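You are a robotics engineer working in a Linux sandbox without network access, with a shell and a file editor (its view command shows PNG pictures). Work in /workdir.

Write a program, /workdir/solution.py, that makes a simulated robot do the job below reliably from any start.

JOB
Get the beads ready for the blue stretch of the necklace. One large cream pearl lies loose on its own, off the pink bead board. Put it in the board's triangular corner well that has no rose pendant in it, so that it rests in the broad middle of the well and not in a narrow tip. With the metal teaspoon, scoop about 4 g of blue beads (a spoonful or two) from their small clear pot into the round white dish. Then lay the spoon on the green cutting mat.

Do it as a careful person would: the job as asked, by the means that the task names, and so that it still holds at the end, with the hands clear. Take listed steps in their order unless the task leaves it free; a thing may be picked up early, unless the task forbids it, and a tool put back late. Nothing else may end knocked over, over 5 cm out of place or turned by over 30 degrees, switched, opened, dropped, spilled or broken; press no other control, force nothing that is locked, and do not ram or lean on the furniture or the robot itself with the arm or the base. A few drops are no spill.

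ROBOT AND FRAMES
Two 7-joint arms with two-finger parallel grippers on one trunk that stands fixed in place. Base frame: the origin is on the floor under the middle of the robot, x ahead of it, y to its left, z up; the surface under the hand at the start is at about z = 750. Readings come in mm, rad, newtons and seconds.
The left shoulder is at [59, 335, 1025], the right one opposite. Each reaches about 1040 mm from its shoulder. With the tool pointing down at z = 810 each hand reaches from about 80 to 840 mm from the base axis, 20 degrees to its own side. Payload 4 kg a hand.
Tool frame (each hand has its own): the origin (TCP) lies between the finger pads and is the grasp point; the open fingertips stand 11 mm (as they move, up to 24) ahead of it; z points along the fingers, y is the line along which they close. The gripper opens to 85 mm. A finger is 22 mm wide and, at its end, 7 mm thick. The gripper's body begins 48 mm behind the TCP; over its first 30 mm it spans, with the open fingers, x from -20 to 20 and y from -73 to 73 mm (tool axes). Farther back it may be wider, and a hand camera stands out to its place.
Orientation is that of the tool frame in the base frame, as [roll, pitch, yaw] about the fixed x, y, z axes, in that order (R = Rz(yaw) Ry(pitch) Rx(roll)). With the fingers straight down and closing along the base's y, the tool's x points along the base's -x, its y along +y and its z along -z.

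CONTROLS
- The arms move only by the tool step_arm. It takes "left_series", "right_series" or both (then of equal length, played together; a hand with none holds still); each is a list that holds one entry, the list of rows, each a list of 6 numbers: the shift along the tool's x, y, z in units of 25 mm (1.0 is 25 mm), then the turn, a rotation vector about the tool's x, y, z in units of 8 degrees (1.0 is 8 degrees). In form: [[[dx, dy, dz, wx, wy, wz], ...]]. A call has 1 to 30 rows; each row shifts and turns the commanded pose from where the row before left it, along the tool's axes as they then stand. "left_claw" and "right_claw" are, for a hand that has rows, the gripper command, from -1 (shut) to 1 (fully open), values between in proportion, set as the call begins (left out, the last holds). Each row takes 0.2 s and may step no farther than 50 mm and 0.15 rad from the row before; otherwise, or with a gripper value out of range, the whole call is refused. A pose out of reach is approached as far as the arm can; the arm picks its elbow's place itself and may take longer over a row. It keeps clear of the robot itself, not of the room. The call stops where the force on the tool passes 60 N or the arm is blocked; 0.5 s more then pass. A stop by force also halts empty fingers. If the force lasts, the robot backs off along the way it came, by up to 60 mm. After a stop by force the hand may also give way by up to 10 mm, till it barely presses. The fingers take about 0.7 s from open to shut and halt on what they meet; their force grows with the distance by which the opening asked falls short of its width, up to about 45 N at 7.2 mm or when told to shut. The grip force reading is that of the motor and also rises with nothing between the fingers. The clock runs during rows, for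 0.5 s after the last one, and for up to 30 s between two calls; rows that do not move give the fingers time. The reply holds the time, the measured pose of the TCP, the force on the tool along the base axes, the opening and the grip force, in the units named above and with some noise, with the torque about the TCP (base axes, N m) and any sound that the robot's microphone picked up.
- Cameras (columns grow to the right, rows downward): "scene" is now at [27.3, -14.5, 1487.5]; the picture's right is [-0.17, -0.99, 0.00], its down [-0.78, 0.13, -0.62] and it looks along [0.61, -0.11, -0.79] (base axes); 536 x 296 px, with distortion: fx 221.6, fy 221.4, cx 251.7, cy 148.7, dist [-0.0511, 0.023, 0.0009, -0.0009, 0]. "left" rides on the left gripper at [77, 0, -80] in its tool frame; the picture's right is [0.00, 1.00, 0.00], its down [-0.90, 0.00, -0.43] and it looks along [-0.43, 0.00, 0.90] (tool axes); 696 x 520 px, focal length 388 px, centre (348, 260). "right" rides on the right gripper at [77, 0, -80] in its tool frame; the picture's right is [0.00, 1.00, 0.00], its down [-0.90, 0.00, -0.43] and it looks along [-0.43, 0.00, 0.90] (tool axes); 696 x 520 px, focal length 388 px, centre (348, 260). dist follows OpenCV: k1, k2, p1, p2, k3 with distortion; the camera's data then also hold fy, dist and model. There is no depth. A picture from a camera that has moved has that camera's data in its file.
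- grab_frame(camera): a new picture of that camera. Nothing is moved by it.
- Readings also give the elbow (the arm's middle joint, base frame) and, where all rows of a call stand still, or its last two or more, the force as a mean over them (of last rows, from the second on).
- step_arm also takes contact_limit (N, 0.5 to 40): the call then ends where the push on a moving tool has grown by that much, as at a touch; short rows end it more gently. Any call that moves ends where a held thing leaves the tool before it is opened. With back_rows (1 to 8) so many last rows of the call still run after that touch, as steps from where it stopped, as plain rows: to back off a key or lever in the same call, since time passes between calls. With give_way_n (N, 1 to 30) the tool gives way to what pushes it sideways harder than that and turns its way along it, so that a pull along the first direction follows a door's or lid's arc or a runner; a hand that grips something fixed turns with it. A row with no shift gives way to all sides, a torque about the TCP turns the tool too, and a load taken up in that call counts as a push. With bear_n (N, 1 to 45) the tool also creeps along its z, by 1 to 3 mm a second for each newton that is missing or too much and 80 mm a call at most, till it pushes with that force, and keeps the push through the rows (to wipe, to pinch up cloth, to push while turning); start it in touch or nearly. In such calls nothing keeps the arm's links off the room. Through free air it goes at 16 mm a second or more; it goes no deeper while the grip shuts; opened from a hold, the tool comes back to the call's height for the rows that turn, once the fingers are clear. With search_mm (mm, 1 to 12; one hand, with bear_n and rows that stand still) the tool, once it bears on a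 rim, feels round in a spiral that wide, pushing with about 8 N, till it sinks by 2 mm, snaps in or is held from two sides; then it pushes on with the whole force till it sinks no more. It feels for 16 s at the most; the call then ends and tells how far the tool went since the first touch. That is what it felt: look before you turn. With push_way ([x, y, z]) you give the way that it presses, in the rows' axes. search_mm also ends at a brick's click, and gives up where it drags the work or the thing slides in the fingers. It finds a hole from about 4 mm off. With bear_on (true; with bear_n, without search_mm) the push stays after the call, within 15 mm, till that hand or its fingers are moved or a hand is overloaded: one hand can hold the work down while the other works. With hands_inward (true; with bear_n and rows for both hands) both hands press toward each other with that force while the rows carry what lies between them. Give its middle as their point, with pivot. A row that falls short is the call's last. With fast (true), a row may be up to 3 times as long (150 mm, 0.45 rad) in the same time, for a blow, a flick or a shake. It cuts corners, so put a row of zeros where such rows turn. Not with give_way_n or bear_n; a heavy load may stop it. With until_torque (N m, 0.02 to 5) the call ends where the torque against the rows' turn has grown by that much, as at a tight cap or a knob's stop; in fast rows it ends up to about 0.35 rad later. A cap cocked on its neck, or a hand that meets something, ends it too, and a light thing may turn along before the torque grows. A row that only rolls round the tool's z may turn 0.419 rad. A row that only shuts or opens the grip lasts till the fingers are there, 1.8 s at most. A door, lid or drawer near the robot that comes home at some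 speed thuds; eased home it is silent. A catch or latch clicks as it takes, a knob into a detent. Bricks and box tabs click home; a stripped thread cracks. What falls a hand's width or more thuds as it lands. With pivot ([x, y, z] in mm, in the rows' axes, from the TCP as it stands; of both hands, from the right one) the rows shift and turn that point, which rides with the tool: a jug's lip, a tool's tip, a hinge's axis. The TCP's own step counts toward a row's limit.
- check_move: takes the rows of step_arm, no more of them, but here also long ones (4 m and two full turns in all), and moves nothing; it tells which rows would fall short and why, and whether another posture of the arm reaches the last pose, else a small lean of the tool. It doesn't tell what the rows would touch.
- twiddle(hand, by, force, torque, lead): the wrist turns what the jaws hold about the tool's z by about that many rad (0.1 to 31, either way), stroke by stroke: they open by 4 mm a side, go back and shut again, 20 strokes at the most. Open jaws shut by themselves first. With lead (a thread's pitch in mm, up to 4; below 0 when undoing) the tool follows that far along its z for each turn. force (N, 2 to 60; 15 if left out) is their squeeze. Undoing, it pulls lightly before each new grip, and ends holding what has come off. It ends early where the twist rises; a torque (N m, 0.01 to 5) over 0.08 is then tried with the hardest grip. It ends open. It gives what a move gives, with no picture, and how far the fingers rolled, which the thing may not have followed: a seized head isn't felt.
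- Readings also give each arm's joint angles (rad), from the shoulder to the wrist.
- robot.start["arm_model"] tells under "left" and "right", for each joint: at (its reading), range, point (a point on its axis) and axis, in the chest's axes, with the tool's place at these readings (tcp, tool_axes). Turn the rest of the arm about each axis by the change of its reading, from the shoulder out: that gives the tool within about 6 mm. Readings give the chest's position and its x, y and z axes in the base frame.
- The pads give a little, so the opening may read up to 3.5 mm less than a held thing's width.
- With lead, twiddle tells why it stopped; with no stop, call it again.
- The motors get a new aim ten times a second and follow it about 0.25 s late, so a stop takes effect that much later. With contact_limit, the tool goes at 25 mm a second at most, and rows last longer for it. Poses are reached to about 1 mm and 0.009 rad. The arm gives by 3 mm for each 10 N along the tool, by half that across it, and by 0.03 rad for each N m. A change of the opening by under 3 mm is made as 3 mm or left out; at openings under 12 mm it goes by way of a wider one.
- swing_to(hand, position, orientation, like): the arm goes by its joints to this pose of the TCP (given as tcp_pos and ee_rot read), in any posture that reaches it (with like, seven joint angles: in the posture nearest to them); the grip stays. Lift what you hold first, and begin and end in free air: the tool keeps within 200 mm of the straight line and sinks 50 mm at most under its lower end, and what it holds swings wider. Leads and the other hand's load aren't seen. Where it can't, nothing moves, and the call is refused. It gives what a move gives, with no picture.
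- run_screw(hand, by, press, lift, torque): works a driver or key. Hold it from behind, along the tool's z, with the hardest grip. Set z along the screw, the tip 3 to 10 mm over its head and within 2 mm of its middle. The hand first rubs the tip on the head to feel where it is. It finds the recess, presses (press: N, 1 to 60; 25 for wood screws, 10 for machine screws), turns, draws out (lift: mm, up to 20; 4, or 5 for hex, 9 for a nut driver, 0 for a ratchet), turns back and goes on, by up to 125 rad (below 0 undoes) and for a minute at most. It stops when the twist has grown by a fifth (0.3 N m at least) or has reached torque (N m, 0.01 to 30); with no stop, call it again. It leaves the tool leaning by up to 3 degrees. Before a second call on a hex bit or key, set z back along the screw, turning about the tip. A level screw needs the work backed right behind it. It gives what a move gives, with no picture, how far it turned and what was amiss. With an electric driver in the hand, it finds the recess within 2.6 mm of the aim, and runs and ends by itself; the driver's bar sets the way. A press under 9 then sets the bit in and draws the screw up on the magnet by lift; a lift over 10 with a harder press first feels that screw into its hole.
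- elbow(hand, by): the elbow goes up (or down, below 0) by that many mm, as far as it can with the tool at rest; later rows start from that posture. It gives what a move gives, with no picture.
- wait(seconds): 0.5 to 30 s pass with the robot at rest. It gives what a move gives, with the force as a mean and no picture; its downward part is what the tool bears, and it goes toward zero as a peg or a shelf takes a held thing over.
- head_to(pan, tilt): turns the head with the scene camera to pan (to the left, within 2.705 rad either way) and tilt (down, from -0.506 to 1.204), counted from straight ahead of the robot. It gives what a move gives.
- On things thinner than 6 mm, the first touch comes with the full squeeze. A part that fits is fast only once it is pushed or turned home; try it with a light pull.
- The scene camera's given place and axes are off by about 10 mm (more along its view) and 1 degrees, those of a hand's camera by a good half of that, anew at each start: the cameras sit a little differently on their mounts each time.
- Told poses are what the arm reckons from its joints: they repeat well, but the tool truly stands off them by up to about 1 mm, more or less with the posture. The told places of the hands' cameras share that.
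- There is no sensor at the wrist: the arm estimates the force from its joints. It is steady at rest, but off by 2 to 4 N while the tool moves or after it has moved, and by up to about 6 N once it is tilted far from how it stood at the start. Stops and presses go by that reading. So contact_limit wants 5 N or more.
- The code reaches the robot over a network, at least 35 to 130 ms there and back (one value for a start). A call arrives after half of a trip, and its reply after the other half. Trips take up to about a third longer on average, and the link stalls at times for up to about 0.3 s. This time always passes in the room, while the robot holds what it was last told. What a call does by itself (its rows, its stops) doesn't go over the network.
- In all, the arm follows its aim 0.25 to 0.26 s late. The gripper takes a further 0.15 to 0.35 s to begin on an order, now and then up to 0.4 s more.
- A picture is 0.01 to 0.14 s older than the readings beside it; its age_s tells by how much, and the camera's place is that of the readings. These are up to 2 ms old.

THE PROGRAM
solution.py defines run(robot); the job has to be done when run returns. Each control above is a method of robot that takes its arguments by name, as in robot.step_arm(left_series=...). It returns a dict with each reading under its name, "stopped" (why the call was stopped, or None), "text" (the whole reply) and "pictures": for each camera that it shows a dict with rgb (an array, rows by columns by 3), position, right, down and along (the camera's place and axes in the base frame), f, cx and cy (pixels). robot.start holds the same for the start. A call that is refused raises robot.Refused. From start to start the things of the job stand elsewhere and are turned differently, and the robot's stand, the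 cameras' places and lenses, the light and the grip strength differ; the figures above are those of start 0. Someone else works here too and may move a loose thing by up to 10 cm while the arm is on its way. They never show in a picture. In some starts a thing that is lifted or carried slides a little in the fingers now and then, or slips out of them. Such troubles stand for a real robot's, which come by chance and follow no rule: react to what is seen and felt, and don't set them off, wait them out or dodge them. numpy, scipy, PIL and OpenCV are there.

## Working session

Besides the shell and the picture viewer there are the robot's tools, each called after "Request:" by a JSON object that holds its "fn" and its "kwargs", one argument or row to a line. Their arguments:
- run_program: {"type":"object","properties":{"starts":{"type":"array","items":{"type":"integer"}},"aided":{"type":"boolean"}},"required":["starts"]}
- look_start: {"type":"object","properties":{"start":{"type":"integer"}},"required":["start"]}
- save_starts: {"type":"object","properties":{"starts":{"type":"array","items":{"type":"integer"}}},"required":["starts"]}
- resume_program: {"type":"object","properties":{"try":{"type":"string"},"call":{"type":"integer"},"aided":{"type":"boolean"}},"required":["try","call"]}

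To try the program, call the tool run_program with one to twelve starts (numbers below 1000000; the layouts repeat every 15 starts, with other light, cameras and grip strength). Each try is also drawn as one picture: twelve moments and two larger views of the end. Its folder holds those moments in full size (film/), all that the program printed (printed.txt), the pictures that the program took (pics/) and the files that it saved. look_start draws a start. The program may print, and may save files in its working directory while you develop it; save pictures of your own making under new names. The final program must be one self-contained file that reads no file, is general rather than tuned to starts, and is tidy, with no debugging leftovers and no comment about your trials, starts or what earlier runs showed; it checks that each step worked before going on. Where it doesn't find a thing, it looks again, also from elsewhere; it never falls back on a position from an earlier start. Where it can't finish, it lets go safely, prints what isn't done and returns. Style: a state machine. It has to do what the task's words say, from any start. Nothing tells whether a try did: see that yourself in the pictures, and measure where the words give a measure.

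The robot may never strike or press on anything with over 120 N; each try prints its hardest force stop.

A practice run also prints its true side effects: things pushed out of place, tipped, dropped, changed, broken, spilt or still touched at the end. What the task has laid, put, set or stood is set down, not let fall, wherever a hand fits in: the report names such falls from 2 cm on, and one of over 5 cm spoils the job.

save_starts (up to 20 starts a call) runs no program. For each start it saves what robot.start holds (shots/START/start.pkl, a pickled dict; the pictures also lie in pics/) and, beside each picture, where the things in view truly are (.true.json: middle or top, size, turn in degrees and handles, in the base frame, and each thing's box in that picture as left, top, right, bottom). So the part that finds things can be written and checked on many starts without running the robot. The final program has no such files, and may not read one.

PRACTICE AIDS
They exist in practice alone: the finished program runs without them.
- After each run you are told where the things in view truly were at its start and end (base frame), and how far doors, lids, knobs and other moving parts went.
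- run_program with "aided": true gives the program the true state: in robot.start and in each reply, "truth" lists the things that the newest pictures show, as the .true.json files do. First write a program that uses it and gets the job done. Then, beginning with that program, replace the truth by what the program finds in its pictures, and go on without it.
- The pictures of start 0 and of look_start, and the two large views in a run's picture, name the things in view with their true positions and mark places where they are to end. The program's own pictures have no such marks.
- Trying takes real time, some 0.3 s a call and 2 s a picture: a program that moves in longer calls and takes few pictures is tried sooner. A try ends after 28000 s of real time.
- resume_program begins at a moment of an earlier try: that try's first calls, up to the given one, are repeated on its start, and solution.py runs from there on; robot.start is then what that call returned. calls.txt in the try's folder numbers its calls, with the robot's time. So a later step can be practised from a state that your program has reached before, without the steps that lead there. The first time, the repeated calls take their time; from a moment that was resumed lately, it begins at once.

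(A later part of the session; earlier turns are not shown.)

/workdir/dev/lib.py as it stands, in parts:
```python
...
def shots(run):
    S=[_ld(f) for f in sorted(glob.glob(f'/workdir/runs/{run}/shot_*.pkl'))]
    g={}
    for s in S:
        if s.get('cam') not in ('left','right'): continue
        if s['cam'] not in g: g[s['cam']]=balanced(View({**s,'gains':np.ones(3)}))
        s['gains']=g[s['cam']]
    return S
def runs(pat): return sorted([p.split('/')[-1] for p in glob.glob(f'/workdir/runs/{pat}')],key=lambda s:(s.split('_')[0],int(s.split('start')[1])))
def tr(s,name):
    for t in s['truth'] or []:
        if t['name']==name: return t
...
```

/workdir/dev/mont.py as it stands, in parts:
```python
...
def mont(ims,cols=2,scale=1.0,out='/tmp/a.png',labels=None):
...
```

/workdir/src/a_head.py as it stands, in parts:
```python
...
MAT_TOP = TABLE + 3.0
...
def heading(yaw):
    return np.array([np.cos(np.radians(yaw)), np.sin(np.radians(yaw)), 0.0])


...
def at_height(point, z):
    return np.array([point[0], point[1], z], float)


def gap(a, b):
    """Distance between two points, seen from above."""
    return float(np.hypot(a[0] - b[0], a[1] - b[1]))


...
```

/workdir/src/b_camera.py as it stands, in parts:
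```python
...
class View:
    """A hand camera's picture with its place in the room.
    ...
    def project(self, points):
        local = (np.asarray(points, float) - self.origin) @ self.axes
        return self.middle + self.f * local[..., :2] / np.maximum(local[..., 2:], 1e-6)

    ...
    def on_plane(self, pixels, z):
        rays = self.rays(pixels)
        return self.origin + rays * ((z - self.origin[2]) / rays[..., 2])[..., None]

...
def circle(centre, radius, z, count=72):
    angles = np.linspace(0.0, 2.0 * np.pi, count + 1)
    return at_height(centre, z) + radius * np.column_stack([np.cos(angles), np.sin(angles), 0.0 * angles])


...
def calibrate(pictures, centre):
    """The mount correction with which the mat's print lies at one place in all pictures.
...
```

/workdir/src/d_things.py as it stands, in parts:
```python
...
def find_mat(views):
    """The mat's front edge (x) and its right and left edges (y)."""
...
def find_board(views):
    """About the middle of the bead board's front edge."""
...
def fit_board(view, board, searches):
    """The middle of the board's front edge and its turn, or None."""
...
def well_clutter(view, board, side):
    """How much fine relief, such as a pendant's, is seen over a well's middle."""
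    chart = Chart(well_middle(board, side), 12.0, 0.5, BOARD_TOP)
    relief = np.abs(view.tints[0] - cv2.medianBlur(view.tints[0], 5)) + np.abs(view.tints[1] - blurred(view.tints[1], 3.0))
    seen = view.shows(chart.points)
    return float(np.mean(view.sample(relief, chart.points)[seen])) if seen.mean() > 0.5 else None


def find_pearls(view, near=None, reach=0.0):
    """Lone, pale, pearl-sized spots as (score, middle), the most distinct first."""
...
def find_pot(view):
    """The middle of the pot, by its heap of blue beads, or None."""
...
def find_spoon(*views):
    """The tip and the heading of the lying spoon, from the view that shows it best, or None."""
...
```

```bash
cd /workdir && sed -n 1,370p src/e_job.py
```

```text
# ---------------------------------------------------------------- the job

# The nearly shut gripper's outer points, in the tool frame.
GRIPPER = np.array([(x, side * y, z) for side in (1, 0, -1) for x, y, z in (
    (11, 20, 24), (-11, 20, 24), (14, 32, 0), (-14, 32, 0), (20, 50, -30), (-20, 50, -30),
    (20, 68, -55), (-20, 68, -55), (-55, 30, -52), (-72, 30, -82), (-90, 30, -113), (100, 45, -65))], float)
YAWS = np.arange(-180.0, 180.0, 15.0)
CARRY = 80.0

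# Ways of the bowl's tip: ahead of the vessel's middle, height over the table, dip.
SCOOP_IN = ((-10, 70, 72), (-10, 40, 72))
SCOOP_THROUGH = ((-7, 6, 72), (6, 5, 62), (23, 6, 48), (25, 22, 38), (25, 34, 28), (24, 44, 19))
SCOOP_OUT = ((17, 49, 16), (17, 57, 8), (18, 69, 0), (16, 85, 0))
SHED = ((12, 47, 28), (6, 45, 45), (0, 45, 72))
POUR = ((14, 55, 0), (14, 30, 20), (10, 20, 36), (-4, 20, 56), (-8, 20, 72))
POUR_LANES = (-8.0, 20.0, -24.0)

BEAD_GRAMS = 0.23
FEWEST_BEADS, MOST_BEADS = 16, 19
# Beads that stay in the bowl, and the dip at which the others roll off.
SHED_DIPS = ((4, 43), (7, 39), (9, 36))
# Openings under which the fingers hold nothing, and hold the handle by its flat sides.
EMPTY, FLAT = 1.5, 3.8

PARTS = {"survey": "the table could not be surveyed",
         "pearl": "the pearl is not seen to rest in the middle of its well",
         "beads": "the dish is not seen to hold about 4 g of beads",
         "spoon": "the spoon is not seen to lie on the mat"}
MOST_SETBACKS, MOST_STATES = 8, 90


class Job:
    """The state machine: each state is a method that returns the next state or raises Setback."""

    def __init__(self, robot):
        link = Link(robot)
        self.arms = [Arm(link, "left"), Arm(link, "right")]
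        self.arm, self.parked = self.arms[0], set()
        self.ahead, self.done = list(PARTS), set()
        self.setbacks = self.states = 0
        # What is known of the table.
        self.mat_views, self.not_pearls = [], []
        self.mat = self.board = self.well_side = None
        self.pearl = self.pot = self.dish = self.spoon = None
        self.beads = self.load = self.scoops = self.pours = 0
        self.counted = True
        # What the working hand holds, and what is planned for it.
        self.picked_at = self.hold = self.spoon_home = None
        self.fumbles = 0
        self.pearl_way = self.trips = self.spoon_goals = None
        self.scoop_yaw = self.pour_yaw = self.shed_dip = 0.0
        self.spoon_is_turned = self.spoon_was_held = False

    def run(self):
        state = self.survey
        while state is not None:
            self.states += 1
            try:
                state = state()
            except Setback as setback:
                print(f"{state.__name__}: {setback}")
                self.setbacks += 1
                state = self.recover
            if state is not None and (self.setbacks > MOST_SETBACKS or self.states > MOST_STATES):
                self.leave_part()
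                state = self.recover if self.ahead else self.finish

    # ------------------------------------------------------------ keeping track of the parts

    def leave_part(self):
        self.ahead = self.ahead[1:] if "survey" in self.done else []
        self.setbacks = self.states = 0

    def part_done(self):
        self.done.add(self.ahead[0])
        self.leave_part()
        return self.resume

    def resume(self):
        """Start the first open part, or start it again."""
        if not self.ahead:
            return self.finish
        if self.ahead[0] == "survey":
            return self.survey
        if self.ahead[0] == "pearl":
            return self.choose_well if self.well_side is None else self.pick_pearl
        if self.hold is None:
            return self.plan_spoon
        return self.check_load if self.ahead[0] == "beads" else self.lay_spoon

    def recover(self):
        """Get the hand clear after a setback and go on from what it holds."""
        arm = self.arm
        if self.picked_at is None or arm.opening < EMPTY:
            self.picked_at = self.hold = None
            self.counted &= self.load == 0
            arm.grip(arm.opening + 5.0)
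            arm.rise()
            return self.resume
        self.fumbles += 1
        if self.hold is None:
            return self.put_back
        if self.fumbles < 5:
            tip, _ = self.hold.spoon(arm.pose)
            arm.move([raised(arm.pose, max(0.0, TABLE + CARRY + 10.0 - tip[2]))], 15.0)
        return self.put_back if self.fumbles > 2 or arm.opening < FLAT else self.resume

    def put_back(self):
        """Set down what the hand holds, if it can where it was taken from."""
        if self.hold is None:
            self.arm.begin([[raised(self.picked_at, CARRY), self.picked_at]], loaded=True)
            self.set_down(self.picked_at)
        else:
            self.lay_at([(self.spoon_home, -1.0)] + self.mat_places())
        return self.resume

    def finish(self):
        steps = [functools.partial(self.park, arm) for arm in self.arms]
        for step in [self.put_back, self.let_go] * (self.picked_at is not None) + steps:
            try:
                step()
            except Setback as setback:
                print(f"finish: {setback}")
        undone = [text for part, text in PARTS.items() if part not in self.done]
        print("Not done: " + "; ".join(undone) + "." if undone else
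              f"The job is done; the dish holds {self.beads} beads, about {self.beads * BEAD_GRAMS:.1f} g.")

    def let_go(self):
        if self.picked_at is not None:
            self.set_down((at_height(self.arm.pose[0], self.picked_at[0][2]), self.arm.pose[1]))

    # ------------------------------------------------------------ moving and looking

    def work_with(self, arm):
        """Make room for one arm by parking the other."""
        for other in self.arms:
            if other is not arm:
                self.park(other)
        self.parked.discard(arm)
        self.arm = arm
        return arm

    def park(self, arm):
        if arm not in self.parked:
            place = np.array([280.0, arm.sign * 680.0, TABLE + 270.0])
            arm.begin([[(place, tool_frame(yaw))] for yaw in YAWS], opening=FULLY_OPEN)
            self.parked.add(arm)

    def nearest_arm(self, point):
        return min(self.arms, key=lambda arm: gap(arm.reach.shoulder, point))

    def begin_with_either(self, point, ways, costs, opening):
        """Begin the best way with the arm nearest to a point, or else with the other."""
        nearest, other = sorted(self.arms, key=lambda arm: gap(arm.reach.shoulder, point))
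        try:
            return self.work_with(nearest).begin(ways, costs, opening)
        except Setback:
            return self.work_with(other).begin(ways, costs, opening)

    def pinch(self, grasp, hover, narrowest, widest):
        """Feel down to what a thing lies on and shut the fingers round it."""
        arm = self.arm
        arm.move([raised(grasp, hover)], 12.0)
        arm.lower(raised(grasp, -6.0))
        if arm.pose[0][2] > grasp[0][2] + 4.0:
            raise Setback("a finger came down on something")
        arm.move([raised(arm.pose, 0.9)])
        if not narrowest < arm.grip(0.0) < widest:
            raise Setback("the fingers missed")
        self.picked_at, self.fumbles = arm.pose, 0

    def set_down(self, release):
        arm = self.arm
        arm.lower(raised(release, 0.5))
        arm.grip(arm.opening + 16.0)
        self.picked_at = self.hold = None
        arm.move([raised(arm.pose, 20.0)], 8.0)
        arm.move([raised(arm.pose, 70.0)], 20.0)

    def overview(self, arm, x=400.0, y=200.0):
        """A picture of the table from high up."""
        turns = np.arange(0.0, 61.0, 15.0)
        place = np.array([x, arm.sign * y, TABLE + 350.0])
        arm.begin([[(place, tool_frame(arm.sign * (turn - 180.0)))] for turn in turns], turns / 100.0, FULLY_OPEN)
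        return arm.look()

    def close_look(self, arm, target, distance):
        """A picture of a target from the robot's side, with the fingers wide open."""
        choices = list(itertools.product((0.0, 20.0, 40.0, 70.0), (0.0, 12.0)))
        arm.begin([[aimed(target, distance, arm.sign * (turn - 180.0), 90.0 + lean)] for turn, lean in choices],
                  [turn / 300.0 + lean / 100.0 for turn, lean in choices], FULLY_OPEN)
        return arm.look()

    def search(self, name, find, near=None):
        """Look from one place after another, first close to near, until find gives something."""
        looks = [functools.partial(self.overview, x=x, y=y)
                 for x, y in ((400.0, 200.0), (420.0, 470.0), (560.0, 160.0), (330.0, 90.0))]
        arms = self.arms if near is None else sorted(self.arms, key=lambda arm: gap(arm.reach.shoulder, near))
        choices = list(itertools.product(looks, arms))
        if near is not None:
            choices.insert(0, (functools.partial(self.close_look, target=at_height(near, TABLE), distance=330.0), arms[0]))
        for look, arm in choices:
            try:
                found = find(look(self.work_with(arm)))
            except Setback:
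                continue
            if found is not None:
                return found
        raise Setback(f"the {name} is nowhere to be seen")

    def clearance(self, points):
        """How far some points stay from the pot and the dish, counting those low enough to meet them."""
        least = 60.0
        for middle, radius, height in ((self.pot, POT_RADIUS, POT_HEIGHT), (self.dish, DISH_RADIUS, DISH_HEIGHT)):
            if middle is not None:
                beside = np.linalg.norm(points[:, :2] - middle[:2], axis=1) - radius
                least = min(least, np.maximum(beside, 2.0 * (points[:, 2] - TABLE - height)).min())
        return least

    def hand_clearance(self, poses):
        return self.clearance(np.concatenate([place + GRIPPER @ frame.T for place, frame in poses]))

    def note_vessels(self, view):
        """Take note where a picture shows the pot or the dish for the first time, or moved."""
        def newest(known, seen):
            return seen if seen is not None and (known is None or 15.0 < gap(known, seen) < 130.0) else known

        self.pot, self.dish = newest(self.pot, find_pot(view)), newest(self.dish, find_dish(view))

    # ------------------------------------------------------------ getting to know the table

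    def survey(self):
        self.parked.clear()
        self.mat_views = []
        views = []
        for arm in self.arms:
            view = self.overview(arm)
            arm.gains = balanced(view)
            views.append(View({**view.picture, "gains": arm.gains}))
        self.mat = find_mat(views) or self.search("mat", lambda view: find_mat([view]))
        for arm, edge in zip(self.arms, (self.mat[2], self.mat[1])):
            self.calibrate_camera(self.work_with(arm), np.array([self.mat[0] + 45.0, edge - arm.sign * 110.0, MAT_TOP]))
        views = [View(view.picture, arm.mount) for view, arm in zip(views, self.arms)]
        self.mat_views += views
        self.mat, self.board = find_mat(self.mat_views), find_board(views)
        for view in views:
            self.note_vessels(view)
        self.spoon = find_spoon(*views)
        self.pearl = self.likeliest_pearl([spot for view in views for spot in find_pearls(view)])
        return self.part_done()

    def calibrate_camera(self, arm, target):
        pictures = []
        for distance, yaw, shift in ((280.0, 160.0, (0, 0)), (220.0, 85.0, (0, 0)), (220.0, 10.0, (0, 0)),
                                     (280.0, 85.0, (-40, -50)), (200.0, 160.0, (0, -40))):
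            point = target + [shift[0], arm.sign * shift[1], 0.0]
            backs = (0.0, 30.0, 60.0)
            arm.begin([[aimed(point - [back, 0.0, 0.0], distance, -arm.sign * yaw)] for back in backs],
                      np.divide(backs, 200.0), FULLY_OPEN)
            pictures.append(arm.look().picture)
        mount, marks = calibrate(pictures, target + [30.0, 0.0, 0.0])
        if marks < 60:
            raise Setback(f"the {arm.side} camera could not be calibrated")
        arm.mount = mount
        self.mat_views += [View(picture, mount) for picture in pictures]

    # ------------------------------------------------------------ the pearl

    def choose_well(self):
        if self.board is None:
            self.board = self.search("board", lambda view: find_board([view]))
        view = self.close_look(self.work_with(self.nearest_arm(self.board)), on_board(self.board, (22, 0, BOARD_TOP)),
                               200.0 + 15.0 * self.setbacks)
        self.board = fit_board(view, self.board, (20.0, 8.0, 3.0, 2.0))
        if self.board is None:
            raise Setback("the board's front edge was not made out")
        clutter = {side: well_clutter(view, self.board, side) for side in (1, -1)}
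        if None in clutter.values() or max(clutter.values()) < 1.5 * min(clutter.values()):
            raise Setback("the well with the pendant was not made out")
        self.well_side = min(clutter, key=clutter.get)
        self.not_pearls += [middle for _, middle in find_pearls(self.look_at_well())
                            if self.over_board(middle) and gap(middle, self.well) > 10.0]
        return self.pick_pearl

    @property
    def well(self):
        return well_middle(self.board, self.well_side)

    def look_at_well(self):
        view = self.close_look(self.work_with(self.nearest_arm(self.well)), self.well - [12.0, 0.0, 0.0], 170.0)
        board = fit_board(view, self.board, (6.0, 2.0, 2.0))
        if board is None:
            self.board = self.well_side = None
            raise Setback("the board is not where it was")
        self.board = board
        return view

    def over_board(self, point):
        ahead, aside, _ = turned("z", self.board[2]).T @ (point - at_height(self.board, 0.0))
        return ahead > -3.0 and abs(aside) < BOARD_WIDTH / 2.0 + 3.0

    def likeliest_pearl(self, spots, least=0.09):
        """The best spot that is not part of something else."""
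        for score, middle in sorted(spots, key=lambda spot: -spot[0]):
            on_spoon = self.spoon is not None and min(
                gap(middle, self.spoon[0] - back * heading(self.spoon[1])) for back in range(0, 141, 10)) < 15.0
            on_the_board = self.board is not None and self.over_board(middle)
            beside_well = self.well_side is not None and gap(middle, self.well) < 60.0
            if (score >= least and not on_spoon and (beside_well or not on_the_board)
                    and self.clearance(middle[None]) > 3.0 and all(gap(middle, other) > 6.0 for other in self.not_pearls)):
                return middle
        return None

    def pearl_ways(self, pearl):
        """Ways to pick the pearl and set it in the well, and their costs."""
        ways, costs = [], []
        for yaw, well_yaw in itertools.product(self.board[2] + YAWS, self.board[2] + YAWS[::6]):
            if abs(wrapped(yaw - well_yaw)) > (5.0 if self.over_board(pearl) else 95.0):
                continue
            grasp = pearl + (FINGER_TIP - PEARL_RADIUS) * UP, tool_frame(yaw)
            release = self.well + FINGER_TIP * UP, tool_frame(well_yaw)
            for height in (BOARD_TOP + 14.0, TABLE + POT_HEIGHT + 15.0):
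                carry = [(at_height(pose[0], height + FINGER_TIP), pose[1]) for pose in (grasp, release)]
                if self.hand_clearance(between(*carry, 12)) > 8.0:
                    break
            ways.append([raised(grasp, 90.0), grasp, *carry, release])
            costs.append(max(0.0, 25.0 - self.hand_clearance([grasp])) / 30.0 + (height - TABLE) / 300.0
                         + abs(wrapped(yaw - well_yaw)) / 900.0)
        return ways, costs

    def pick_pearl(self):
        pearl, self.pearl = self.pearl, None
        if pearl is None:
            pearl = self.search("pearl", lambda view: self.likeliest_pearl(find_pearls(view)), self.well - [90.0, 0.0, 0.0])
        if gap(pearl, self.well) < 6.0:
            return self.check_pearl
        ways, costs = self.pearl_ways(pearl)
        way = ways[self.begin_with_either((pearl + self.well) / 2.0, ways, costs, 24.0)]
        arm = self.arm
        for hover, reach, shift in ((90.0, 110.0, 12.0), (28.0, 30.0, 5.0)):
            arm.move([raised(way[1], hover)], 20.0)
            view = arm.look()
            seen = self.likeliest_pearl(find_pearls(view, pearl, reach), 0.12)
            if seen is None:
                self.not_pearls += [pearl] * (hover > 50.0)
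                raise Setback("the pearl is not where it was seen")
            if gap(seen, pearl) > shift:
                self.pearl = seen
                self.note_vessels(view)
                return self.pick_pearl
            way = [(pose[0] + seen - pearl, pose[1]) for pose in way[:3]] + way[3:]
            pearl = seen
        if self.over_board(pearl):
            arm.grip(12.0)
        self.pinch(way[1], 14.0 if self.over_board(pearl) else 6.0, 6.5, 10.0)
        self.pearl_way = way[2:]
        return self.place_pearl

    def place_pearl(self):
        arm = self.arm
        lifted, over_well, release = self.pearl_way
        arm.move([lifted], 10.0)
        arm.move([over_well], 20.0)
        arm.move([raised(release, 16.0)], 10.0)
        if arm.opening < 5.0:
            raise Setback("the pearl slipped out")
        arm.lower(raised(release, 1.5))
        if arm.pose[0][2] > release[0][2] + 7.0:
            self.well_side = None
            raise Setback("the fingers came down on the well's rim")
```

```bash
cd /workdir && sed -n 371,720p src/e_job.py
```

```text
        arm.grip(arm.opening + 4.0)
        self.picked_at = None
        arm.move([raised(arm.pose, 25.0)], 6.0)
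        return self.check_pearl

    def check_pearl(self):
        view = self.look_at_well()
        self.pearl = self.likeliest_pearl(find_pearls(view, self.well, 100.0), 0.1)
        if self.pearl is None or gap(self.pearl, self.well) > 8.0:
            raise Setback("the pearl is not in the middle of the well")
        return self.part_done()

    # ------------------------------------------------------------ taking the spoon

    def spoon_way(self, hold, vessel, yaw, marks):
        return [hold.pose(vessel + ahead * heading(yaw) + height * UP, yaw, dip) for ahead, height, dip in marks]

    def spoon_points(self, spoon):
        return spoon[0] + spoon_outline()[::4] @ turned("z", spoon[1]).T

    def round_trip(self, hold, yaw, pour_yaw):
        """The poses that bound one trip from the pot to the dish."""
        in_pot = ((0, CARRY, 0), SCOOP_IN[0], SCOOP_THROUGH[0], SCOOP_THROUGH[2], SCOOP_OUT[-1])
        return (self.spoon_way(hold, self.pot, yaw, in_pot)
                + self.spoon_way(hold, self.dish, pour_yaw, ((8, CARRY, 0), POUR[-1])))

    def good_trips(self, arm):
        """The headings for scooping and pouring that leave an arm the most room."""
        pairs = [(yaw, yaw + turn) for yaw in YAWS for turn in (-70.0, -35.0, 0.0, 35.0, 70.0)]
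        room, _ = arm.reach.enter([self.round_trip(Hold(), *pair) for pair in pairs])
        best = {}
        for k in np.argsort(-room):
            if room[k] > 0.1:
                best.setdefault(pairs[k][0], pairs[k])
        return list(best.values())[:10]

    def grasp_ways(self, spoon, trips):
        """Ways to take the lying spoon and go on to scoop and pour, turning either way round."""
        hold = Hold()
        grasp = hold.pose(*spoon)
        lifted = hold.pose(at_height(spoon[0], TABLE + CARRY), spoon[1])
        ways = []
        for trip in trips:
            poses = self.round_trip(hold, *trip)
            middle = between(lifted, poses[0], 2)[0]
            ways += [[lifted, grasp, lifted, (middle[0], turned("z", turn) @ middle[1]), *poses] for turn in (0.0, 180.0)]
        return ways

    def plan_spoon(self):
        """Choose the hand that takes the spoon, or a place where it has to be laid first."""
        if self.spoon is None:
            self.spoon_is_turned = False
            self.spoon = self.search("spoon", find_spoon, self.arm.pose[0])
        if self.ahead[0] == "spoon":
            self.spoon_goals = self.mat_places()
            return self.shift_spoon
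        if self.pot is None:
            self.pot = self.search("pot", find_pot)
        if self.dish is None:
            self.dish = self.search("dish", find_dish)
        trips = {arm: self.good_trips(arm) for arm in self.arms}
        trips = {arm: found for arm, found in trips.items() if found}
        if not trips:
            self.pot = self.dish = None
            raise Setback("neither hand can scoop from the pot into the dish")
        room = {arm: arm.reach.enter(self.grasp_ways(self.spoon, trips[arm]))[0].max() for arm in trips}
        arm = max(room, key=lambda arm: room[arm] - gap(arm.reach.shoulder, self.spoon[0]) / 3000.0)
        if room[arm] > (0.06 if self.spoon_is_turned else 0.16) and self.hand_clearance([Hold().pose(*self.spoon)]) > 4.0:
            self.trips = trips[arm]
            self.work_with(arm)
            return self.take_spoon
        self.spoon_goals = self.better_spoon_places(trips)
        return self.shift_spoon

    def better_spoon_places(self, trips):
        """Free places on the table from which a hand can take the spoon to scoop, with their costs."""
        here = self.spoon_points(self.spoon)
        middle = self.spoon[0] - SPOON_LENGTH / 2.0 * heading(self.spoon[1])
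        nearest = min(here[:, 0].min(), self.pot[0] - POT_RADIUS, self.dish[0] - DISH_RADIUS + 15.0)
        shifts = sorted(itertools.product(np.arange(-180.0, 181.0, 30.0), repeat=2), key=lambda shift: np.hypot(*shift))
        places = []
        for yaw in YAWS[::2]:
            for shift in shifts:
                spoon = at_height(middle + [*shift, 0.0], TABLE + SPOON_RIM) + SPOON_LENGTH / 2.0 * heading(yaw), yaw
                points = self.spoon_points(spoon)
                if (nearest <= points[:, 0].min() and points[:, 0].max() < self.mat[0] - 12.0
                        and self.clearance(points) > 30.0 and self.hand_clearance([Hold().pose(*spoon)]) > 20.0):
                    places.append((spoon, np.hypot(*shift) / 1000.0))
                    break
        rated = []
        for spoon, cost in places:
            room = max(arm.reach.enter(self.grasp_ways(spoon, trips[arm][:5]))[0].max() for arm in trips)
            if room > 0.12:
                rated.append((spoon, cost - min(room, AMPLE_ROOM)))
        if not rated:
            raise Setback("there is no free place from which to take the spoon")
        return rated

    def see_spoon(self, expected):
        """Update the lying spoon's place from a close picture; tells whether it is about as expected."""
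        view = self.arm.look()
        self.spoon = find_spoon(view) or fit_spoon(view, *expected, (6.0, 3.0, 1.5))
        if self.spoon is None:
            raise Setback("the spoon is not where it was seen")
        self.note_vessels(view)
        return gap(self.spoon[0], expected[0]) < 15.0 and abs(wrapped(self.spoon[1] - expected[1])) < 12.0

    def upright_grasp(self, spoon, behind_tip, side):
        """The pose that pinches the lying spoon's handle from straight above."""
        return spoon[0] - behind_tip * heading(spoon[1]) + (FINGER_TIP - SPOON_RIM) * UP, tool_frame(spoon[1] + side)

    def pinch_spoon(self, grasp):
        """Pinch the handle; a spoon that was held before may rest askew and is pressed level first."""
        arm = self.arm
        if self.spoon_was_held:
            arm.move([raised(grasp, 19.0)], 6.0, opening=0.0)
            arm.lower(raised(grasp, 3.0))
            arm.move([raised(grasp, 19.0)], 6.0)
            arm.grip(26.0)
        self.spoon_was_held = True
        self.pinch(grasp, 14.0, 4.5, 9.5)

    def shift_spoon(self):
        """Pick the spoon from above and lay it at one of the goals."""
        behind_tip = max((80.0, 100.0, 65.0, 120.0), key=lambda behind: min(
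            20.0, self.hand_clearance([self.upright_grasp(self.spoon, behind, 0.0)])))
        goals = sorted(self.spoon_goals, key=lambda goal: goal[1] + gap(goal[0][0], self.spoon[0]) / 2000.0)[:60]
        choices = list(itertools.product(goals, (0.0, 180.0), (0.0, 180.0)))

        def way(spoon, choice, height=CARRY):
            (goal, _), side, turn = choice
            grasp, release = (self.upright_grasp(place, behind_tip, side) for place in (spoon, goal))
            lifted, over = raised(grasp, height), raised(release, height)
            middle = between(lifted, over, 2)[0]
            return [raised(grasp, 110.0), grasp, lifted, (middle[0], turned("z", turn) @ middle[1]), over, release]

        costs = [cost + (turn + abs(wrapped(goal[1] - self.spoon[1]))) / 2000.0 for (goal, cost), _, turn in choices]
        choice = choices[self.begin_with_either(self.spoon[0], [way(self.spoon, choice) for choice in choices],
                                                costs, FULLY_OPEN)]
        if not self.see_spoon(self.spoon):
            return self.plan_spoon
        arm, spoon, self.spoon = self.arm, self.spoon, None
        arm.move([raised(way(spoon, choice)[1], 50.0)], opening=30.0)
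        self.pinch_spoon(way(spoon, choice)[1])
        swept = np.array([(along, 0.0, FINGER_TIP) for along in np.linspace(-behind_tip, behind_tip, 9)])
        for height in (12.0, DISH_HEIGHT + 12.0, CARRY)[self.ahead[0] == "spoon":]:
            lifted, middle, over, release = way(spoon, choice, height)[2:]
            poses = subdivided(lifted, [middle, over], 15.0, 0.15)
            if min(self.hand_clearance(poses), self.clearance(np.concatenate([p + swept @ f.T for p, f in poses])) - 15.0) > 5.0:
                break
        arm.move([lifted], 10.0)
        arm.move([middle, over, raised(release, 8.0)], 20.0)
        self.set_down(release)
        self.spoon, self.spoon_is_turned = choice[0][0], True
        return self.check_spoon if self.ahead[0] == "spoon" else self.plan_spoon

    def take_spoon(self):
        arm, spoon, self.spoon = self.arm, self.spoon, None
        arm.begin(self.grasp_ways(spoon, self.trips), opening=60.0)
        if not self.see_spoon(spoon):
            self.spoon_is_turned = False
            return self.plan_spoon
        spoon, self.spoon = self.spoon, None
        arm.move([raised(Hold().pose(*spoon), 30.0)], 20.0, opening=26.0)
        spoon = fit_spoon(arm.look(), *spoon, (3.0, 1.5))
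        if spoon is None:
            raise Setback("the spoon is not where it was seen")
        self.pinch_spoon(Hold().pose(*spoon))
        self.hold, self.spoon_home = Hold(opening=arm.opening), spoon
        arm.move([self.hold.pose(at_height(spoon[0], TABLE + CARRY), spoon[1])], 12.0)
        seen = self.hold.felt(arm.opening).seen(arm.look(), roll=4.0)
        if seen is None or not seen.is_secure:
            return self.put_back
        return self.check_load if self.scoops else self.aim_at_pot

    # ------------------------------------------------------------ scooping and pouring

    def sight(self, vessel, yaw, aside, height=72.0):
        """The pose from which the camera looks down on a vessel past the empty spoon."""
        return self.hold.pose(vessel + 30.0 * heading(yaw) + aside * heading(yaw + 90.0) + height * UP, yaw, 30.0)

    def follow_hold(self, view):
        """Follow the spoon as it slides in the fingers; tells whether it was seen as well as felt."""
        if self.arm.opening < FLAT:
            raise Setback("the spoon has turned on its side")
        felt = self.hold.felt(self.arm.opening)
        self.hold = felt.seen(view) or felt
        return self.hold is not felt

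    def check_load(self):
        """Choose what to do by the number of beads on the spoon."""
        view = self.arm.look()
        self.follow_hold(view)
        self.load = self.hold.load(view)
        if self.load == 0:
            return self.aim_at_pot if self.counted else self.weigh
        maybe_hidden = 2 * (self.load >= 6 and self.shed_dip == 0.0)
        return self.pour if self.beads == 0 or self.beads + self.load + maybe_hidden <= MOST_BEADS else self.shed

    def aim_at_pot(self):
        arm, hold = self.arm, self.hold
        if self.pot is None or self.dish is None or not hold.can_scoop:
            return self.put_back
        choices = list(itertools.product(YAWS, (-70.0, -35.0, 0.0, 35.0, 70.0), (55.0, -55.0)))
        ways = [[self.sight(self.pot, yaw, aside, CARRY), *self.round_trip(hold, yaw, yaw + turn)]
                for yaw, turn, aside in choices]
        costs = [abs(turn) / 1000.0 + 0.05 * (gap(self.pot + aside * heading(yaw + 90.0), self.dish) < DISH_RADIUS + 35.0)
                 for yaw, turn, aside in choices]
        self.scoop_yaw, turn, _ = choices[arm.begin(ways, costs)]
        self.pour_yaw = self.scoop_yaw + turn
        expected, view = self.pot, arm.look()
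        self.pot = find_pot(view)
        if self.pot is None:
            arm.move([raised(arm.pose, 120.0)])
            self.pot = find_pot(arm.look())
            return self.aim_at_pot
        if gap(self.pot, expected) > 15.0:
            return self.aim_at_pot
        if not self.follow_hold(view):
            raise Setback("the spoon's bowl was not made out")
        return self.scoop if self.hold.can_scoop else self.put_back

    def scoop(self):
        arm, hold, yaw = self.arm, self.hold, self.scoop_yaw
        arm.move(self.spoon_way(hold, self.pot, yaw, ((-10, CARRY, 50), SCOOP_IN[0])), 20.0)
        if abs(arm.opening - hold.opening) > 0.25 or not heap_is_at(arm.look(), self.pot):
            raise Setback("the spoon has slid or the pot has moved")
        arm.move(self.spoon_way(hold, self.pot, yaw, SCOOP_IN[1:]), 10.0)
        arm.move(self.spoon_way(hold, self.pot, yaw, SCOOP_THROUGH + SCOOP_OUT), 5.0, 0.05)
        self.scoops, self.shed_dip = self.scoops + 1, 0.0
        return self.check_load

    def shed(self):
        """Tip some beads back into the pot, a little more steeply each time."""
        arm = self.arm
        if self.pot is None:
            return self.put_back
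        ways = [self.spoon_way(self.hold, self.pot, yaw, (SCOOP_OUT[-1], SHED[-1])) for yaw in YAWS]
        self.scoop_yaw = YAWS[arm.begin(ways, np.abs(wrapped(YAWS - self.scoop_yaw)) / 50.0, loaded=True)]
        self.hold = self.hold.felt(max(arm.opening, FLAT))
        self.shed_dip = min(SHED[-1][2], max(self.shed_dip + 2.5, np.interp(MOST_BEADS - self.beads, *zip(*SHED_DIPS))))
        marks = np.array(SCOOP_OUT[::-1] + SHED)
        down = [*marks[marks[:, 2] < self.shed_dip], [np.interp(self.shed_dip, marks[:, 2], column) for column in marks.T]]
        way = self.spoon_way(self.hold, self.pot, self.scoop_yaw, down)
        arm.move(way, 8.0, 0.06)
        arm.move(way[-2::-1], 8.0, 0.09)
        return self.check_load

    def pour(self):
        arm = self.arm
        if self.dish is None:
            self.shed_dip = SHED[-1][2]
            return self.shed
        ways = [self.spoon_way(self.hold, self.dish, yaw, ((8, CARRY, 0), POUR[-1])) for yaw in YAWS]
        self.pour_yaw = yaw = YAWS[arm.begin(ways, np.abs(wrapped(YAWS - self.pour_yaw)) / 500.0, loaded=True)]
        expected, self.dish = self.dish, find_dish(arm.look())
        if self.dish is None:
            arm.move([raised(arm.pose, 140.0)], 20.0)
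            self.dish = find_dish(arm.look())
            arm.move([raised(arm.pose, -140.0)], 20.0)
        if self.dish is None or gap(self.dish, expected) > 15.0:
            return self.pour
        lane = self.dish + POUR_LANES[self.pours % len(POUR_LANES)] * heading(yaw + 90.0)
        self.pours, self.counted = self.pours + 1, False
        for _ in range(3):
            hold = self.hold.felt(max(arm.opening, FLAT))
            arm.move(self.spoon_way(hold, lane, yaw, POUR), 6.0, 0.06)
            arm.move(self.spoon_way(hold, lane, yaw, ((0, 34, 35), (12, 50, -6))), 10.0)
            arm.move(self.spoon_way(hold, self.dish, yaw, ((30, 72, 0),)), 15.0)
            self.load = self.hold.felt(max(arm.opening, FLAT)).load(arm.look())
            if self.load == 0:
                break
        return self.weigh

    def weigh(self):
        """Count the beads in the dish from two sides, since one may hide another."""
        arm, counts = self.arm, []
        if self.dish is None:
            return self.put_back
        for aside in (70.0, -70.0):
            arm.begin([[self.sight(self.dish, yaw, aside)] for yaw in YAWS], np.abs(wrapped(YAWS - self.pour_yaw)) / 100.0)
            counts.append(count_in_dish(arm.look(), self.dish))
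        self.beads, self.counted, self.fumbles = max(counts), True, 0
        if self.beads > MOST_BEADS + 2:
            self.leave_part()
            return self.resume
        return self.part_done() if self.beads >= FEWEST_BEADS - (self.scoops > 3) else self.aim_at_pot

    # ------------------------------------------------------------ putting the spoon down

    def mat_places(self):
        """Places for the spoon on the bare mat, with room for the hand, and how snug each is."""
        front, right, left = self.mat
        chart = Chart((front + 100.0, (right + left) / 2.0), 420.0, 3.0, MAT_TOP)
        bare = np.any([view.sample(closed(view.green, 3).astype(np.uint8), chart.points) for view in self.mat_views], axis=0)
        bare = closed(bare, 1)
        on_mat, unhindered = (ndimage.distance_transform_edt(mask) * chart.cell
                              for mask in (bare, bare | (chart.points[..., 0] < front + 15.0)))

        def least(distances, points):
            return ndimage.map_coordinates(distances, chart.cells(points).T, order=0).min()

        places = []
        for middle in chart.points[::5, ::5][on_mat[::5, ::5] > 25.0]:
            for yaw in YAWS:
                spoon = middle + SPOON_RIM * UP + SPOON_LENGTH / 2.0 * heading(yaw), yaw
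                margin = least(on_mat, spoon[0] - np.arange(0.0, 141.0, 20.0)[:, None] * heading(yaw))
                if margin > 22.0 and middle[0] < front + 160.0:
                    place, frame = Hold().pose(*spoon)
                    hand = place + GRIPPER @ frame.T
                    if (least(unhindered, hand[hand[:, 2] < MAT_TOP + 45.0]) > 6.0
                            and self.clearance(np.concatenate([hand, self.spoon_points(spoon)])) > 12.0):
                        places.append((spoon, max(0.0, 42.0 - margin) / 80.0))
        if not places:
            raise Setback("there is no bare place on the mat")
        return places

    def lay_at(self, places):
        """Lay the held spoon down at the best of some places."""
        arm = self.arm
        ways = [[self.hold.pose(at_height(tip, TABLE + CARRY), yaw), self.hold.pose(tip, yaw)] for (tip, yaw), _ in places]
        costs = [cost + gap(tip, arm.pose[0]) / 2000.0 for (tip, _), cost in places]
        spoon = places[arm.begin(ways, costs, loaded=self.load > 0)][0]
        if arm.opening > FLAT:
            self.follow_hold(arm.look())
        release = self.hold.pose(*spoon)
        ground = spoon[0][2] - SPOON_RIM
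        release = raised(release, max(0.0, ground + 0.5 - (release[0] + release[1] @ Hold.CORNER)[2]))
        arm.move([raised(release, 10.0)], 12.0)
        self.set_down(release)
        self.spoon, self.spoon_is_turned = spoon, True

    def lay_spoon(self):
        self.lay_at(self.mat_places())
        return self.check_spoon

    def check_spoon(self):
        self.arm.grip(FULLY_OPEN)
        self.see_spoon(self.spoon)
        front, right, left = self.mat
        points = self.spoon_points(self.spoon)
        if points[:, 0].min() < front or points[:, 1].min() < right or points[:, 1].max() > left:
            raise Setback("the spoon does not lie wholly on the mat")
        return self.part_done()


def run(robot):
    Job(robot).run()
```

```bash
cd /workdir && cat dev/lib.py dev/pots.py dev/hook.py dev/build.sh dev/amt.sh dev/log.sh dev/ed.py
```

```text
import sys,glob,pickle,time
sys.path.insert(0,'/workdir/dev')
from mont import mont
for _f in sorted(glob.glob('/workdir/src/*.py')): exec(compile(open(_f).read(),_f,'exec'))
def _ld(f):
    d=pickle.load(open(f,'rb'))
    if 'opening' not in d and d.get('cam') in('left','right'): d['opening']=d['rep'][d['cam']+'_gripper_width']
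    return d
def shots(run):
    S=[_ld(f) for f in sorted(glob.glob(f'/workdir/runs/{run}/shot_*.pkl'))]
    g={}
    for s in S:
        if s.get('cam') not in ('left','right'): continue
        if s['cam'] not in g: g[s['cam']]=balanced(View({**s,'gains':np.ones(3)}))
        s['gains']=g[s['cam']]
    return S
def runs(pat): return sorted([p.split('/')[-1] for p in glob.glob(f'/workdir/runs/{pat}')],key=lambda s:(s.split('_')[0],int(s.split('start')[1])))
def tr(s,name):
    for t in s['truth'] or []:
        if t['name']==name: return t
np.set_printoptions(precision=2,suppress=True,linewidth=170)
exec(open('/workdir/dev/lib.py').read())
import collections
E=collections.defaultdict(list)
for r in runs(sys.argv[1]):
  for i,s in enumerate(shots(r)):
    t=tr(s,'pot of blue beads')
    if s['tag'] in('aim_at_pot','survey','plan_spoon','take_spoon') and t and s['by']!='calibrate_camera':
        v=View(s,s['mount']); p=find_pot(v)
        vis=v.shows(circle(t['centre'],25,HEAP_TOP,12)).mean()
        if vis>0.9: E[s['tag']].append(np.nan if p is None else gap(p,t['centre']))
        elif p is not None: E['partial'].append(gap(p,t['centre']))
for k,e in E.items(): print(k,len(e),'none',np.isnan(e).sum(),np.nanpercentile(e,[50,80,95,100]))


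# ------------------------------------------------ development only
import pickle as _pickle, sys as _sys, time as _time
_n = [0]; _truth = [None]; _job = [None]
_call = Link.call
def _logged_call(self, control, **orders):
    reply = _call(self, control, **orders)
    if control == 'grab_frame': _truth[0] = reply.get('truth')
    if control == 'check_move' and 'short' in reply['text']: _log('check', reply['text'][:170])
    if control == 'step_arm' and _job[0].picked_at is not None:
        k = _job[0].arm.side + '_gripper_width'
        if abs(reply[k] - self.readings[k]) > 0.2 and reply[k] < 11: _log('slide', self.readings[k], reply[k])
    if control == 'swing_to': _log('swing', orders['hand'])
    if 'sound' in reply['text']: _log('sound', [l for l in reply['text'].split('\n') if 'sound' in l])
    return reply
Link.call = _logged_call
def _log(*a):
    with open('log.txt', 'a') as f: print('%6.1f' % _job[0].arms[0].link.readings['time'], *a, file=f)
_look = Arm.look
def _saved_look(self):
    view = _look(self)
    f = _sys._getframe(1); names = ['x'] * (f.f_code.co_name == 'run')
    while f and f.f_code.co_name not in ('run', 'wrapper'): names.append(f.f_code.co_name); f = f.f_back
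    j = _job[0]
    d = dict(view.picture, tag=names[-1], by=names[0], cam=self.side, mount=self.mount, truth=_truth[0], time=self.link.readings['time'],
             state={k: getattr(j, k) for k in ('pot', 'dish', 'spoon', 'pearl', 'board', 'mat', 'beads')}, hold=j.hold and j.hold.parameters, dip=j.shed_dip)
    _pickle.dump(d, open(f'shot_{_n[0]:03d}.pkl', 'wb')); _n[0] += 1
    return view
Arm.look = _saved_look
_init = Job.__init__
def _noted_init(self, robot):
    _init(self, robot); _job[0] = self
Job.__init__ = _noted_init
def _wrap(name):
    f = getattr(Job, name)
    @functools.wraps(f)
    def wrapper(self):
        t = _time.process_time()
        try:
            return f(self)
        except Setback as e:
            _log('SETBACK', e); raise
        finally:
            r = lambda v: None if v is None else np.round(np.asarray(v, float), 1).tolist()
            _log(name, self.arm and self.arm.side, 'cpu %.1f' % (_time.process_time() - t), 'shots', _n[0], 'pot', r(self.pot), 'hold', r(self.hold and self.hold.parameters),
                 'w', self.arm and self.arm.opening, 'beads', self.beads, 'yaws', r([self.scoop_yaw, self.pour_yaw]), 'dip', self.shed_dip)
    setattr(Job, name, wrapper)
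for _name in ('survey choose_well pick_pearl place_pearl check_pearl plan_spoon shift_spoon take_spoon aim_at_pot scoop pour weigh lay_spoon check_spoon finish '
              'check_load shed recover put_back').split():
    if hasattr(Job, _name): _wrap(_name)
_load = Hold.load
def _logged_load(self, view):
    n = _load(self, view); _log('   load', n); return n
Hold.load = _logged_load
_count = count_in_dish
def count_in_dish(view, dish):
    n = _count(view, dish); _log('   dish', n); return n
#!/bin/bash
cd /workdir; cat src/*.py > solution.py
[ "$1" = final ] || cat dev/hook.py "$@" >> solution.py
python3 -m py_compile solution.py && wc -l solution.py
#!/bin/bash
for r in /workdir/runs/$1; do echo -n "$(basename $r | cut -c5-): "; awk '$2=="load"{printf "L%s ",$3} $2=="dish"{printf "D%s ",$3} $2=="scoop"{printf "| S "} $2=="shed"{printf "s%s ",$NF} $2=="pour"{printf "P "} $2=="put_back"{printf "PB "} $2=="take_spoon"{printf "T "} $2=="shift_spoon"{printf "SH "} $2=="slide"{printf "~%s ",$4} $2=="SETBACK"{printf "! "} $2=="swing"{printf "sw "} $2=="check"{printf "x"} $2=="finish"{printf " end %s",$1}' $r/log.txt | cut -c1-${2:-260}; echo; done | grep -v '^$'
#!/bin/bash
# compact log
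sed -E 's/cpu ([0-9.]+) /c\1 /; s/, 750.0\]/]/; s/ yaws / y/; s/ shots / s/; s/ hold None//; s/\.0\b//g' /workdir/runs/$1/log.txt | cut -c1-${2:-170}
def edit(p, pairs):
    s=open(p).read()
    for a,b in pairs:
        assert s.count(a)==1, (s.count(a), a)
        s=s.replace(a,b)
    open(p,'w').write(s)
def cut(p,a,b,new):
    s=open(p).read(); i=s.index(a); j=s.index(b,i)
    open(p,'w').write(s[:i]+new+s[j:])
J='/workdir/src/e_job.py'; D='/workdir/src/d_things.py'; C='/workdir/src/c_arm.py'; B='/workdir/src/b_camera.py'; A='/workdir/src/a_head.py'
```

```bash
cd /workdir && cat > /tmp/fp.py <<'EOF'
exec(open('/workdir/dev/lib.py').read())
ims=[]
for r in runs('019*')+runs('023*'):
  for i,s in enumerate(shots(r)):
    if s['tag'] in('aim_at_pot','survey','plan_spoon','take_spoon','shift_spoon','pick_pearl','check_spoon') and s['by']!='calibrate_camera':
        st=s['state']['pot']
        t=tr(s,'pot of blue beads')
        c=t['centre'] if t else st
        if c is None: continue
        v=View(s,s['mount']); p=find_pot(v)
        if p is not None and gap(p,c)>25:
            print(r,i,s['tag'],s['cam'],p,np.round(c))
            im=s['rgb'].copy(); px=v.project(at_height(p,HEAP_TOP)); cv2.circle(im,tuple(int(x) for x in px),25,(255,0,0),2); ims.append(im)
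mont(ims[:6],3,0.7) if ims else None
EOF
cat dev/mont.py; python3 /tmp/fp.py
```

```text
import sys,glob,pickle,cv2,numpy as np
def load(run):
    return [pickle.load(open(f,'rb')) for f in sorted(glob.glob(f'/workdir/runs/{run}*/shot_*.pkl'))]
def mont(ims,cols=2,scale=1.0,out='/tmp/a.png',labels=None):
    ims=[cv2.resize(i,None,fx=scale,fy=scale,interpolation=cv2.INTER_AREA if scale<1 else cv2.INTER_CUBIC) for i in ims]
    H=max(i.shape[0] for i in ims);W=max(i.shape[1] for i in ims)
    rows=(len(ims)+cols-1)//cols
    M=np.zeros((rows*H,cols*W,3),np.uint8)
    for k,i in enumerate(ims):
        i=np.ascontiguousarray(i[...,::-1])
        if labels: cv2.putText(i,labels[k],(4,14),0,0.45,(0,255,255),1)
        M[k//cols*H:k//cols*H+i.shape[0],k%cols*W:k%cols*W+i.shape[1]]=i
    cv2.imwrite(out,M)
if __name__=='__main__':
    S=load(sys.argv[1]); cols=int(sys.argv[2]); sc=float(sys.argv[3])
    sel=sys.argv[4] if len(sys.argv)>4 else ''
    idx=[i for i,s in enumerate(S) if any(x in s['tag'] for x in sel.split(','))]
    crop=eval(sys.argv[5]) if len(sys.argv)>5 else None
    f=(lambda a:a[crop[1]:crop[3],crop[0]:crop[2]]) if crop else (lambda a:a)
    mont([f(S[i]['rgb']) for i in idx],cols,sc,labels=[f"{i} {S[i]['tag']}" for i in idx])
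023_start16 29 take_spoon left [473.42 503.79 750.  ] [421.  88. 780.]
023_start16 37 take_spoon left [473.88 507.56 750.  ] [421.  88. 780.]
023_start16 45 take_spoon left [474.1  506.65 750.  ] [421.  88. 780.]
```

View /tmp/a.png

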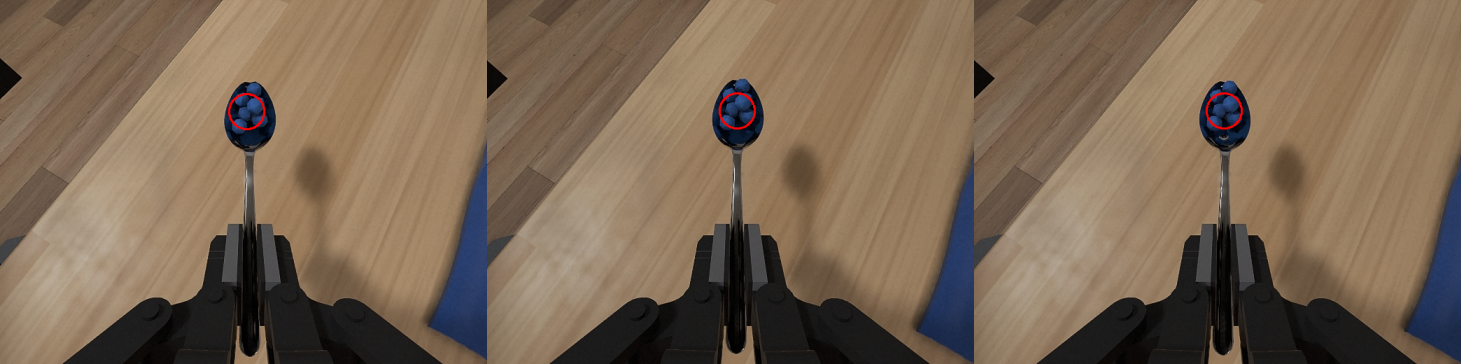

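```bash
cd /workdir && cat > /tmp/chk.py <<'EOF'
exec(open('/workdir/dev/lib.py').read())
for r in runs(sys.argv[1]):
  S=shots(r)
  ov=[s for s in S if s['tag']=='survey' and s['by']=='overview'][:2]
  mounts={}
  out=[]
  for cam in ('left','right'):
    pics=[s for s in S if s['by']=='calibrate_camera' and s['cam']==cam][:5]
    if len(pics)<5: continue
    tgt=View(pics[0]).on_plane(View(pics[0]).middle,MAT_TOP)
    m,marks=calibrate(pics,tgt+[30,0,0]); mounts[cam]=m; out.append(marks)
  V=[View(s,mounts.get(s['cam'],np.zeros(6))) for s in ov]
  T={t['name']:t for s in ov for t in s['truth']}
  mat=find_mat(V); b=find_board(V); sp=find_spoon(*V)
  def e(f,name):
    return [None if (p:=f(v)) is None else round(gap(p,T[name]['centre']),1) for v in V]
  names=list(T)
  dn=[n for n in names if 'dish' in n][0]; pn=[n for n in names if 'pearl' in n][0]; sn=[n for n in names if 'spoon' in n][0]; mn=[n for n in names if 'mat' in n][0]
  spots=sorted([sp_ for v in V for sp_ in find_pearls(v)],key=lambda s:-s[0])
  pr=[(k,round(sc,2)) for k,(sc,m) in enumerate(spots) if gap(m,T[pn]['centre'])<8][:1]
  mc=np.array(T[mn].get('centre',T[mn].get('top')))
  cw=[s for s in S if s['tag']=='choose_well']
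  cl=None
  if cw and b is not None:
    v=View(cw[0],mounts.get(cw[0]['cam'])); bb=fit_board(v,b,(20.,8.,3.,2.))
    cl=None if bb is None else [round(well_clutter(v,bb,s),3) for s in (1,-1)]
  print(r[4:],out,'mat',np.round(np.array(mat)-[mc[0]-310+85,mc[1]-310,mc[1]+310]),'pot',e(find_pot,'pot of blue beads'),'dish',e(find_dish,dn),'sp',None if sp is None else round(gap(sp[0]-70*heading(sp[1]),T[sn]['centre']),1),'pearl',pr,'clut',cl,flush=True)
EOF
python3 /tmp/chk.py '019*' > /tmp/o1 2>&1 & python3 /tmp/chk.py '023*' > /tmp/o2 2>&1; wait; cat /tmp/o1 /tmp/o2
```

```text
start0 [1219, 1480] mat [ 3.  3. -6.] pot [None, 7.5] dish [1.1, 2.8] sp 1.7 pearl [(0, 0.21)] clut [0.05, 0.012]
start1 [1303, 1530] mat [ 2.  3. -7.] pot [2.4, 7.0] dish [0.9, 1.6] sp 0.5 pearl [(0, 0.19)] clut [0.059, 0.012]
start2 [1715, 1823] mat [ 2.  5. -7.] pot [3.6, 6.8] dish [0.8, 1.6] sp 3.2 pearl [(0, 0.21)] clut [0.048, 0.008]
start3 [1729, 1652] mat [-0. 12. -4.] pot [None, 1.4] dish [1.4, 2.5] sp 0.5 pearl [(0, 0.16)] clut [0.045, 0.012]
start4 [1787, 1824] mat [ 3.  3. -5.] pot [2.8, 4.0] dish [0.3, 0.9] sp 0.6 pearl [(0, 0.2)] clut [0.05, 0.01]
Traceback (most recent call last):
  File "/tmp/chk.py", line 26, in <module>
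    cl=None if bb is None else [round(well_clutter(v,bb,s),3) for s in (1,-1)]
                                ~~~~~^^^^^^^^^^^^^^^^^^^^^^^^
TypeError: type NoneType doesn't define __round__ method
start15 [1342, 1252] mat [ 2.  4. -4.] pot [None, 7.0] dish [1.8, 0.9] sp 2.3 pearl [(0, 0.19)] clut [0.061, 0.013]
start16 [895, 1625] mat [ 1.  4. -3.] pot [2.9, 7.4] dish [1.6, 2.2] sp 2.5 pearl [(0, 0.18)] clut [0.064, 0.011]
start17 [1477, 1439] mat [ 4.  5. -4.] pot [3.6, 7.4] dish [0.9, 0.7] sp 1.8 pearl [(0, 0.22)] clut [0.04, 0.011]
start18 [1055, 1566] mat [ 2. 21. -5.] pot [None, 1.4] dish [1.1, 0.9] sp 1.3 pearl [(0, 0.17)] clut [0.044, 0.013]
start19 [646, 1799] mat [ 1.  4. -4.] pot [6.9, 2.3] dish [0.4, 2.1] sp 1.2 pearl [(0, 0.2)] clut [0.056, 0.011]
start20 [1724, 1403] mat [ 2.  6. -7.] pot [None, 0.8] dish [0.5, 0.8] sp 1.4 pearl [(0, 0.17)] clut [0.039, 0.011]
start21 [1808, 1852] mat [ 2.  4. -2.] pot [None, 0.4] dish [1.9, None] sp 3.4 pearl [(0, 0.19)] clut [0.043, 0.009]
start22 [0] mat [-5.  9.  1.] pot [8.8, 9.4] dish [4.3, 3.8] sp 7.4 pearl [(1, 0.14)] clut None
```

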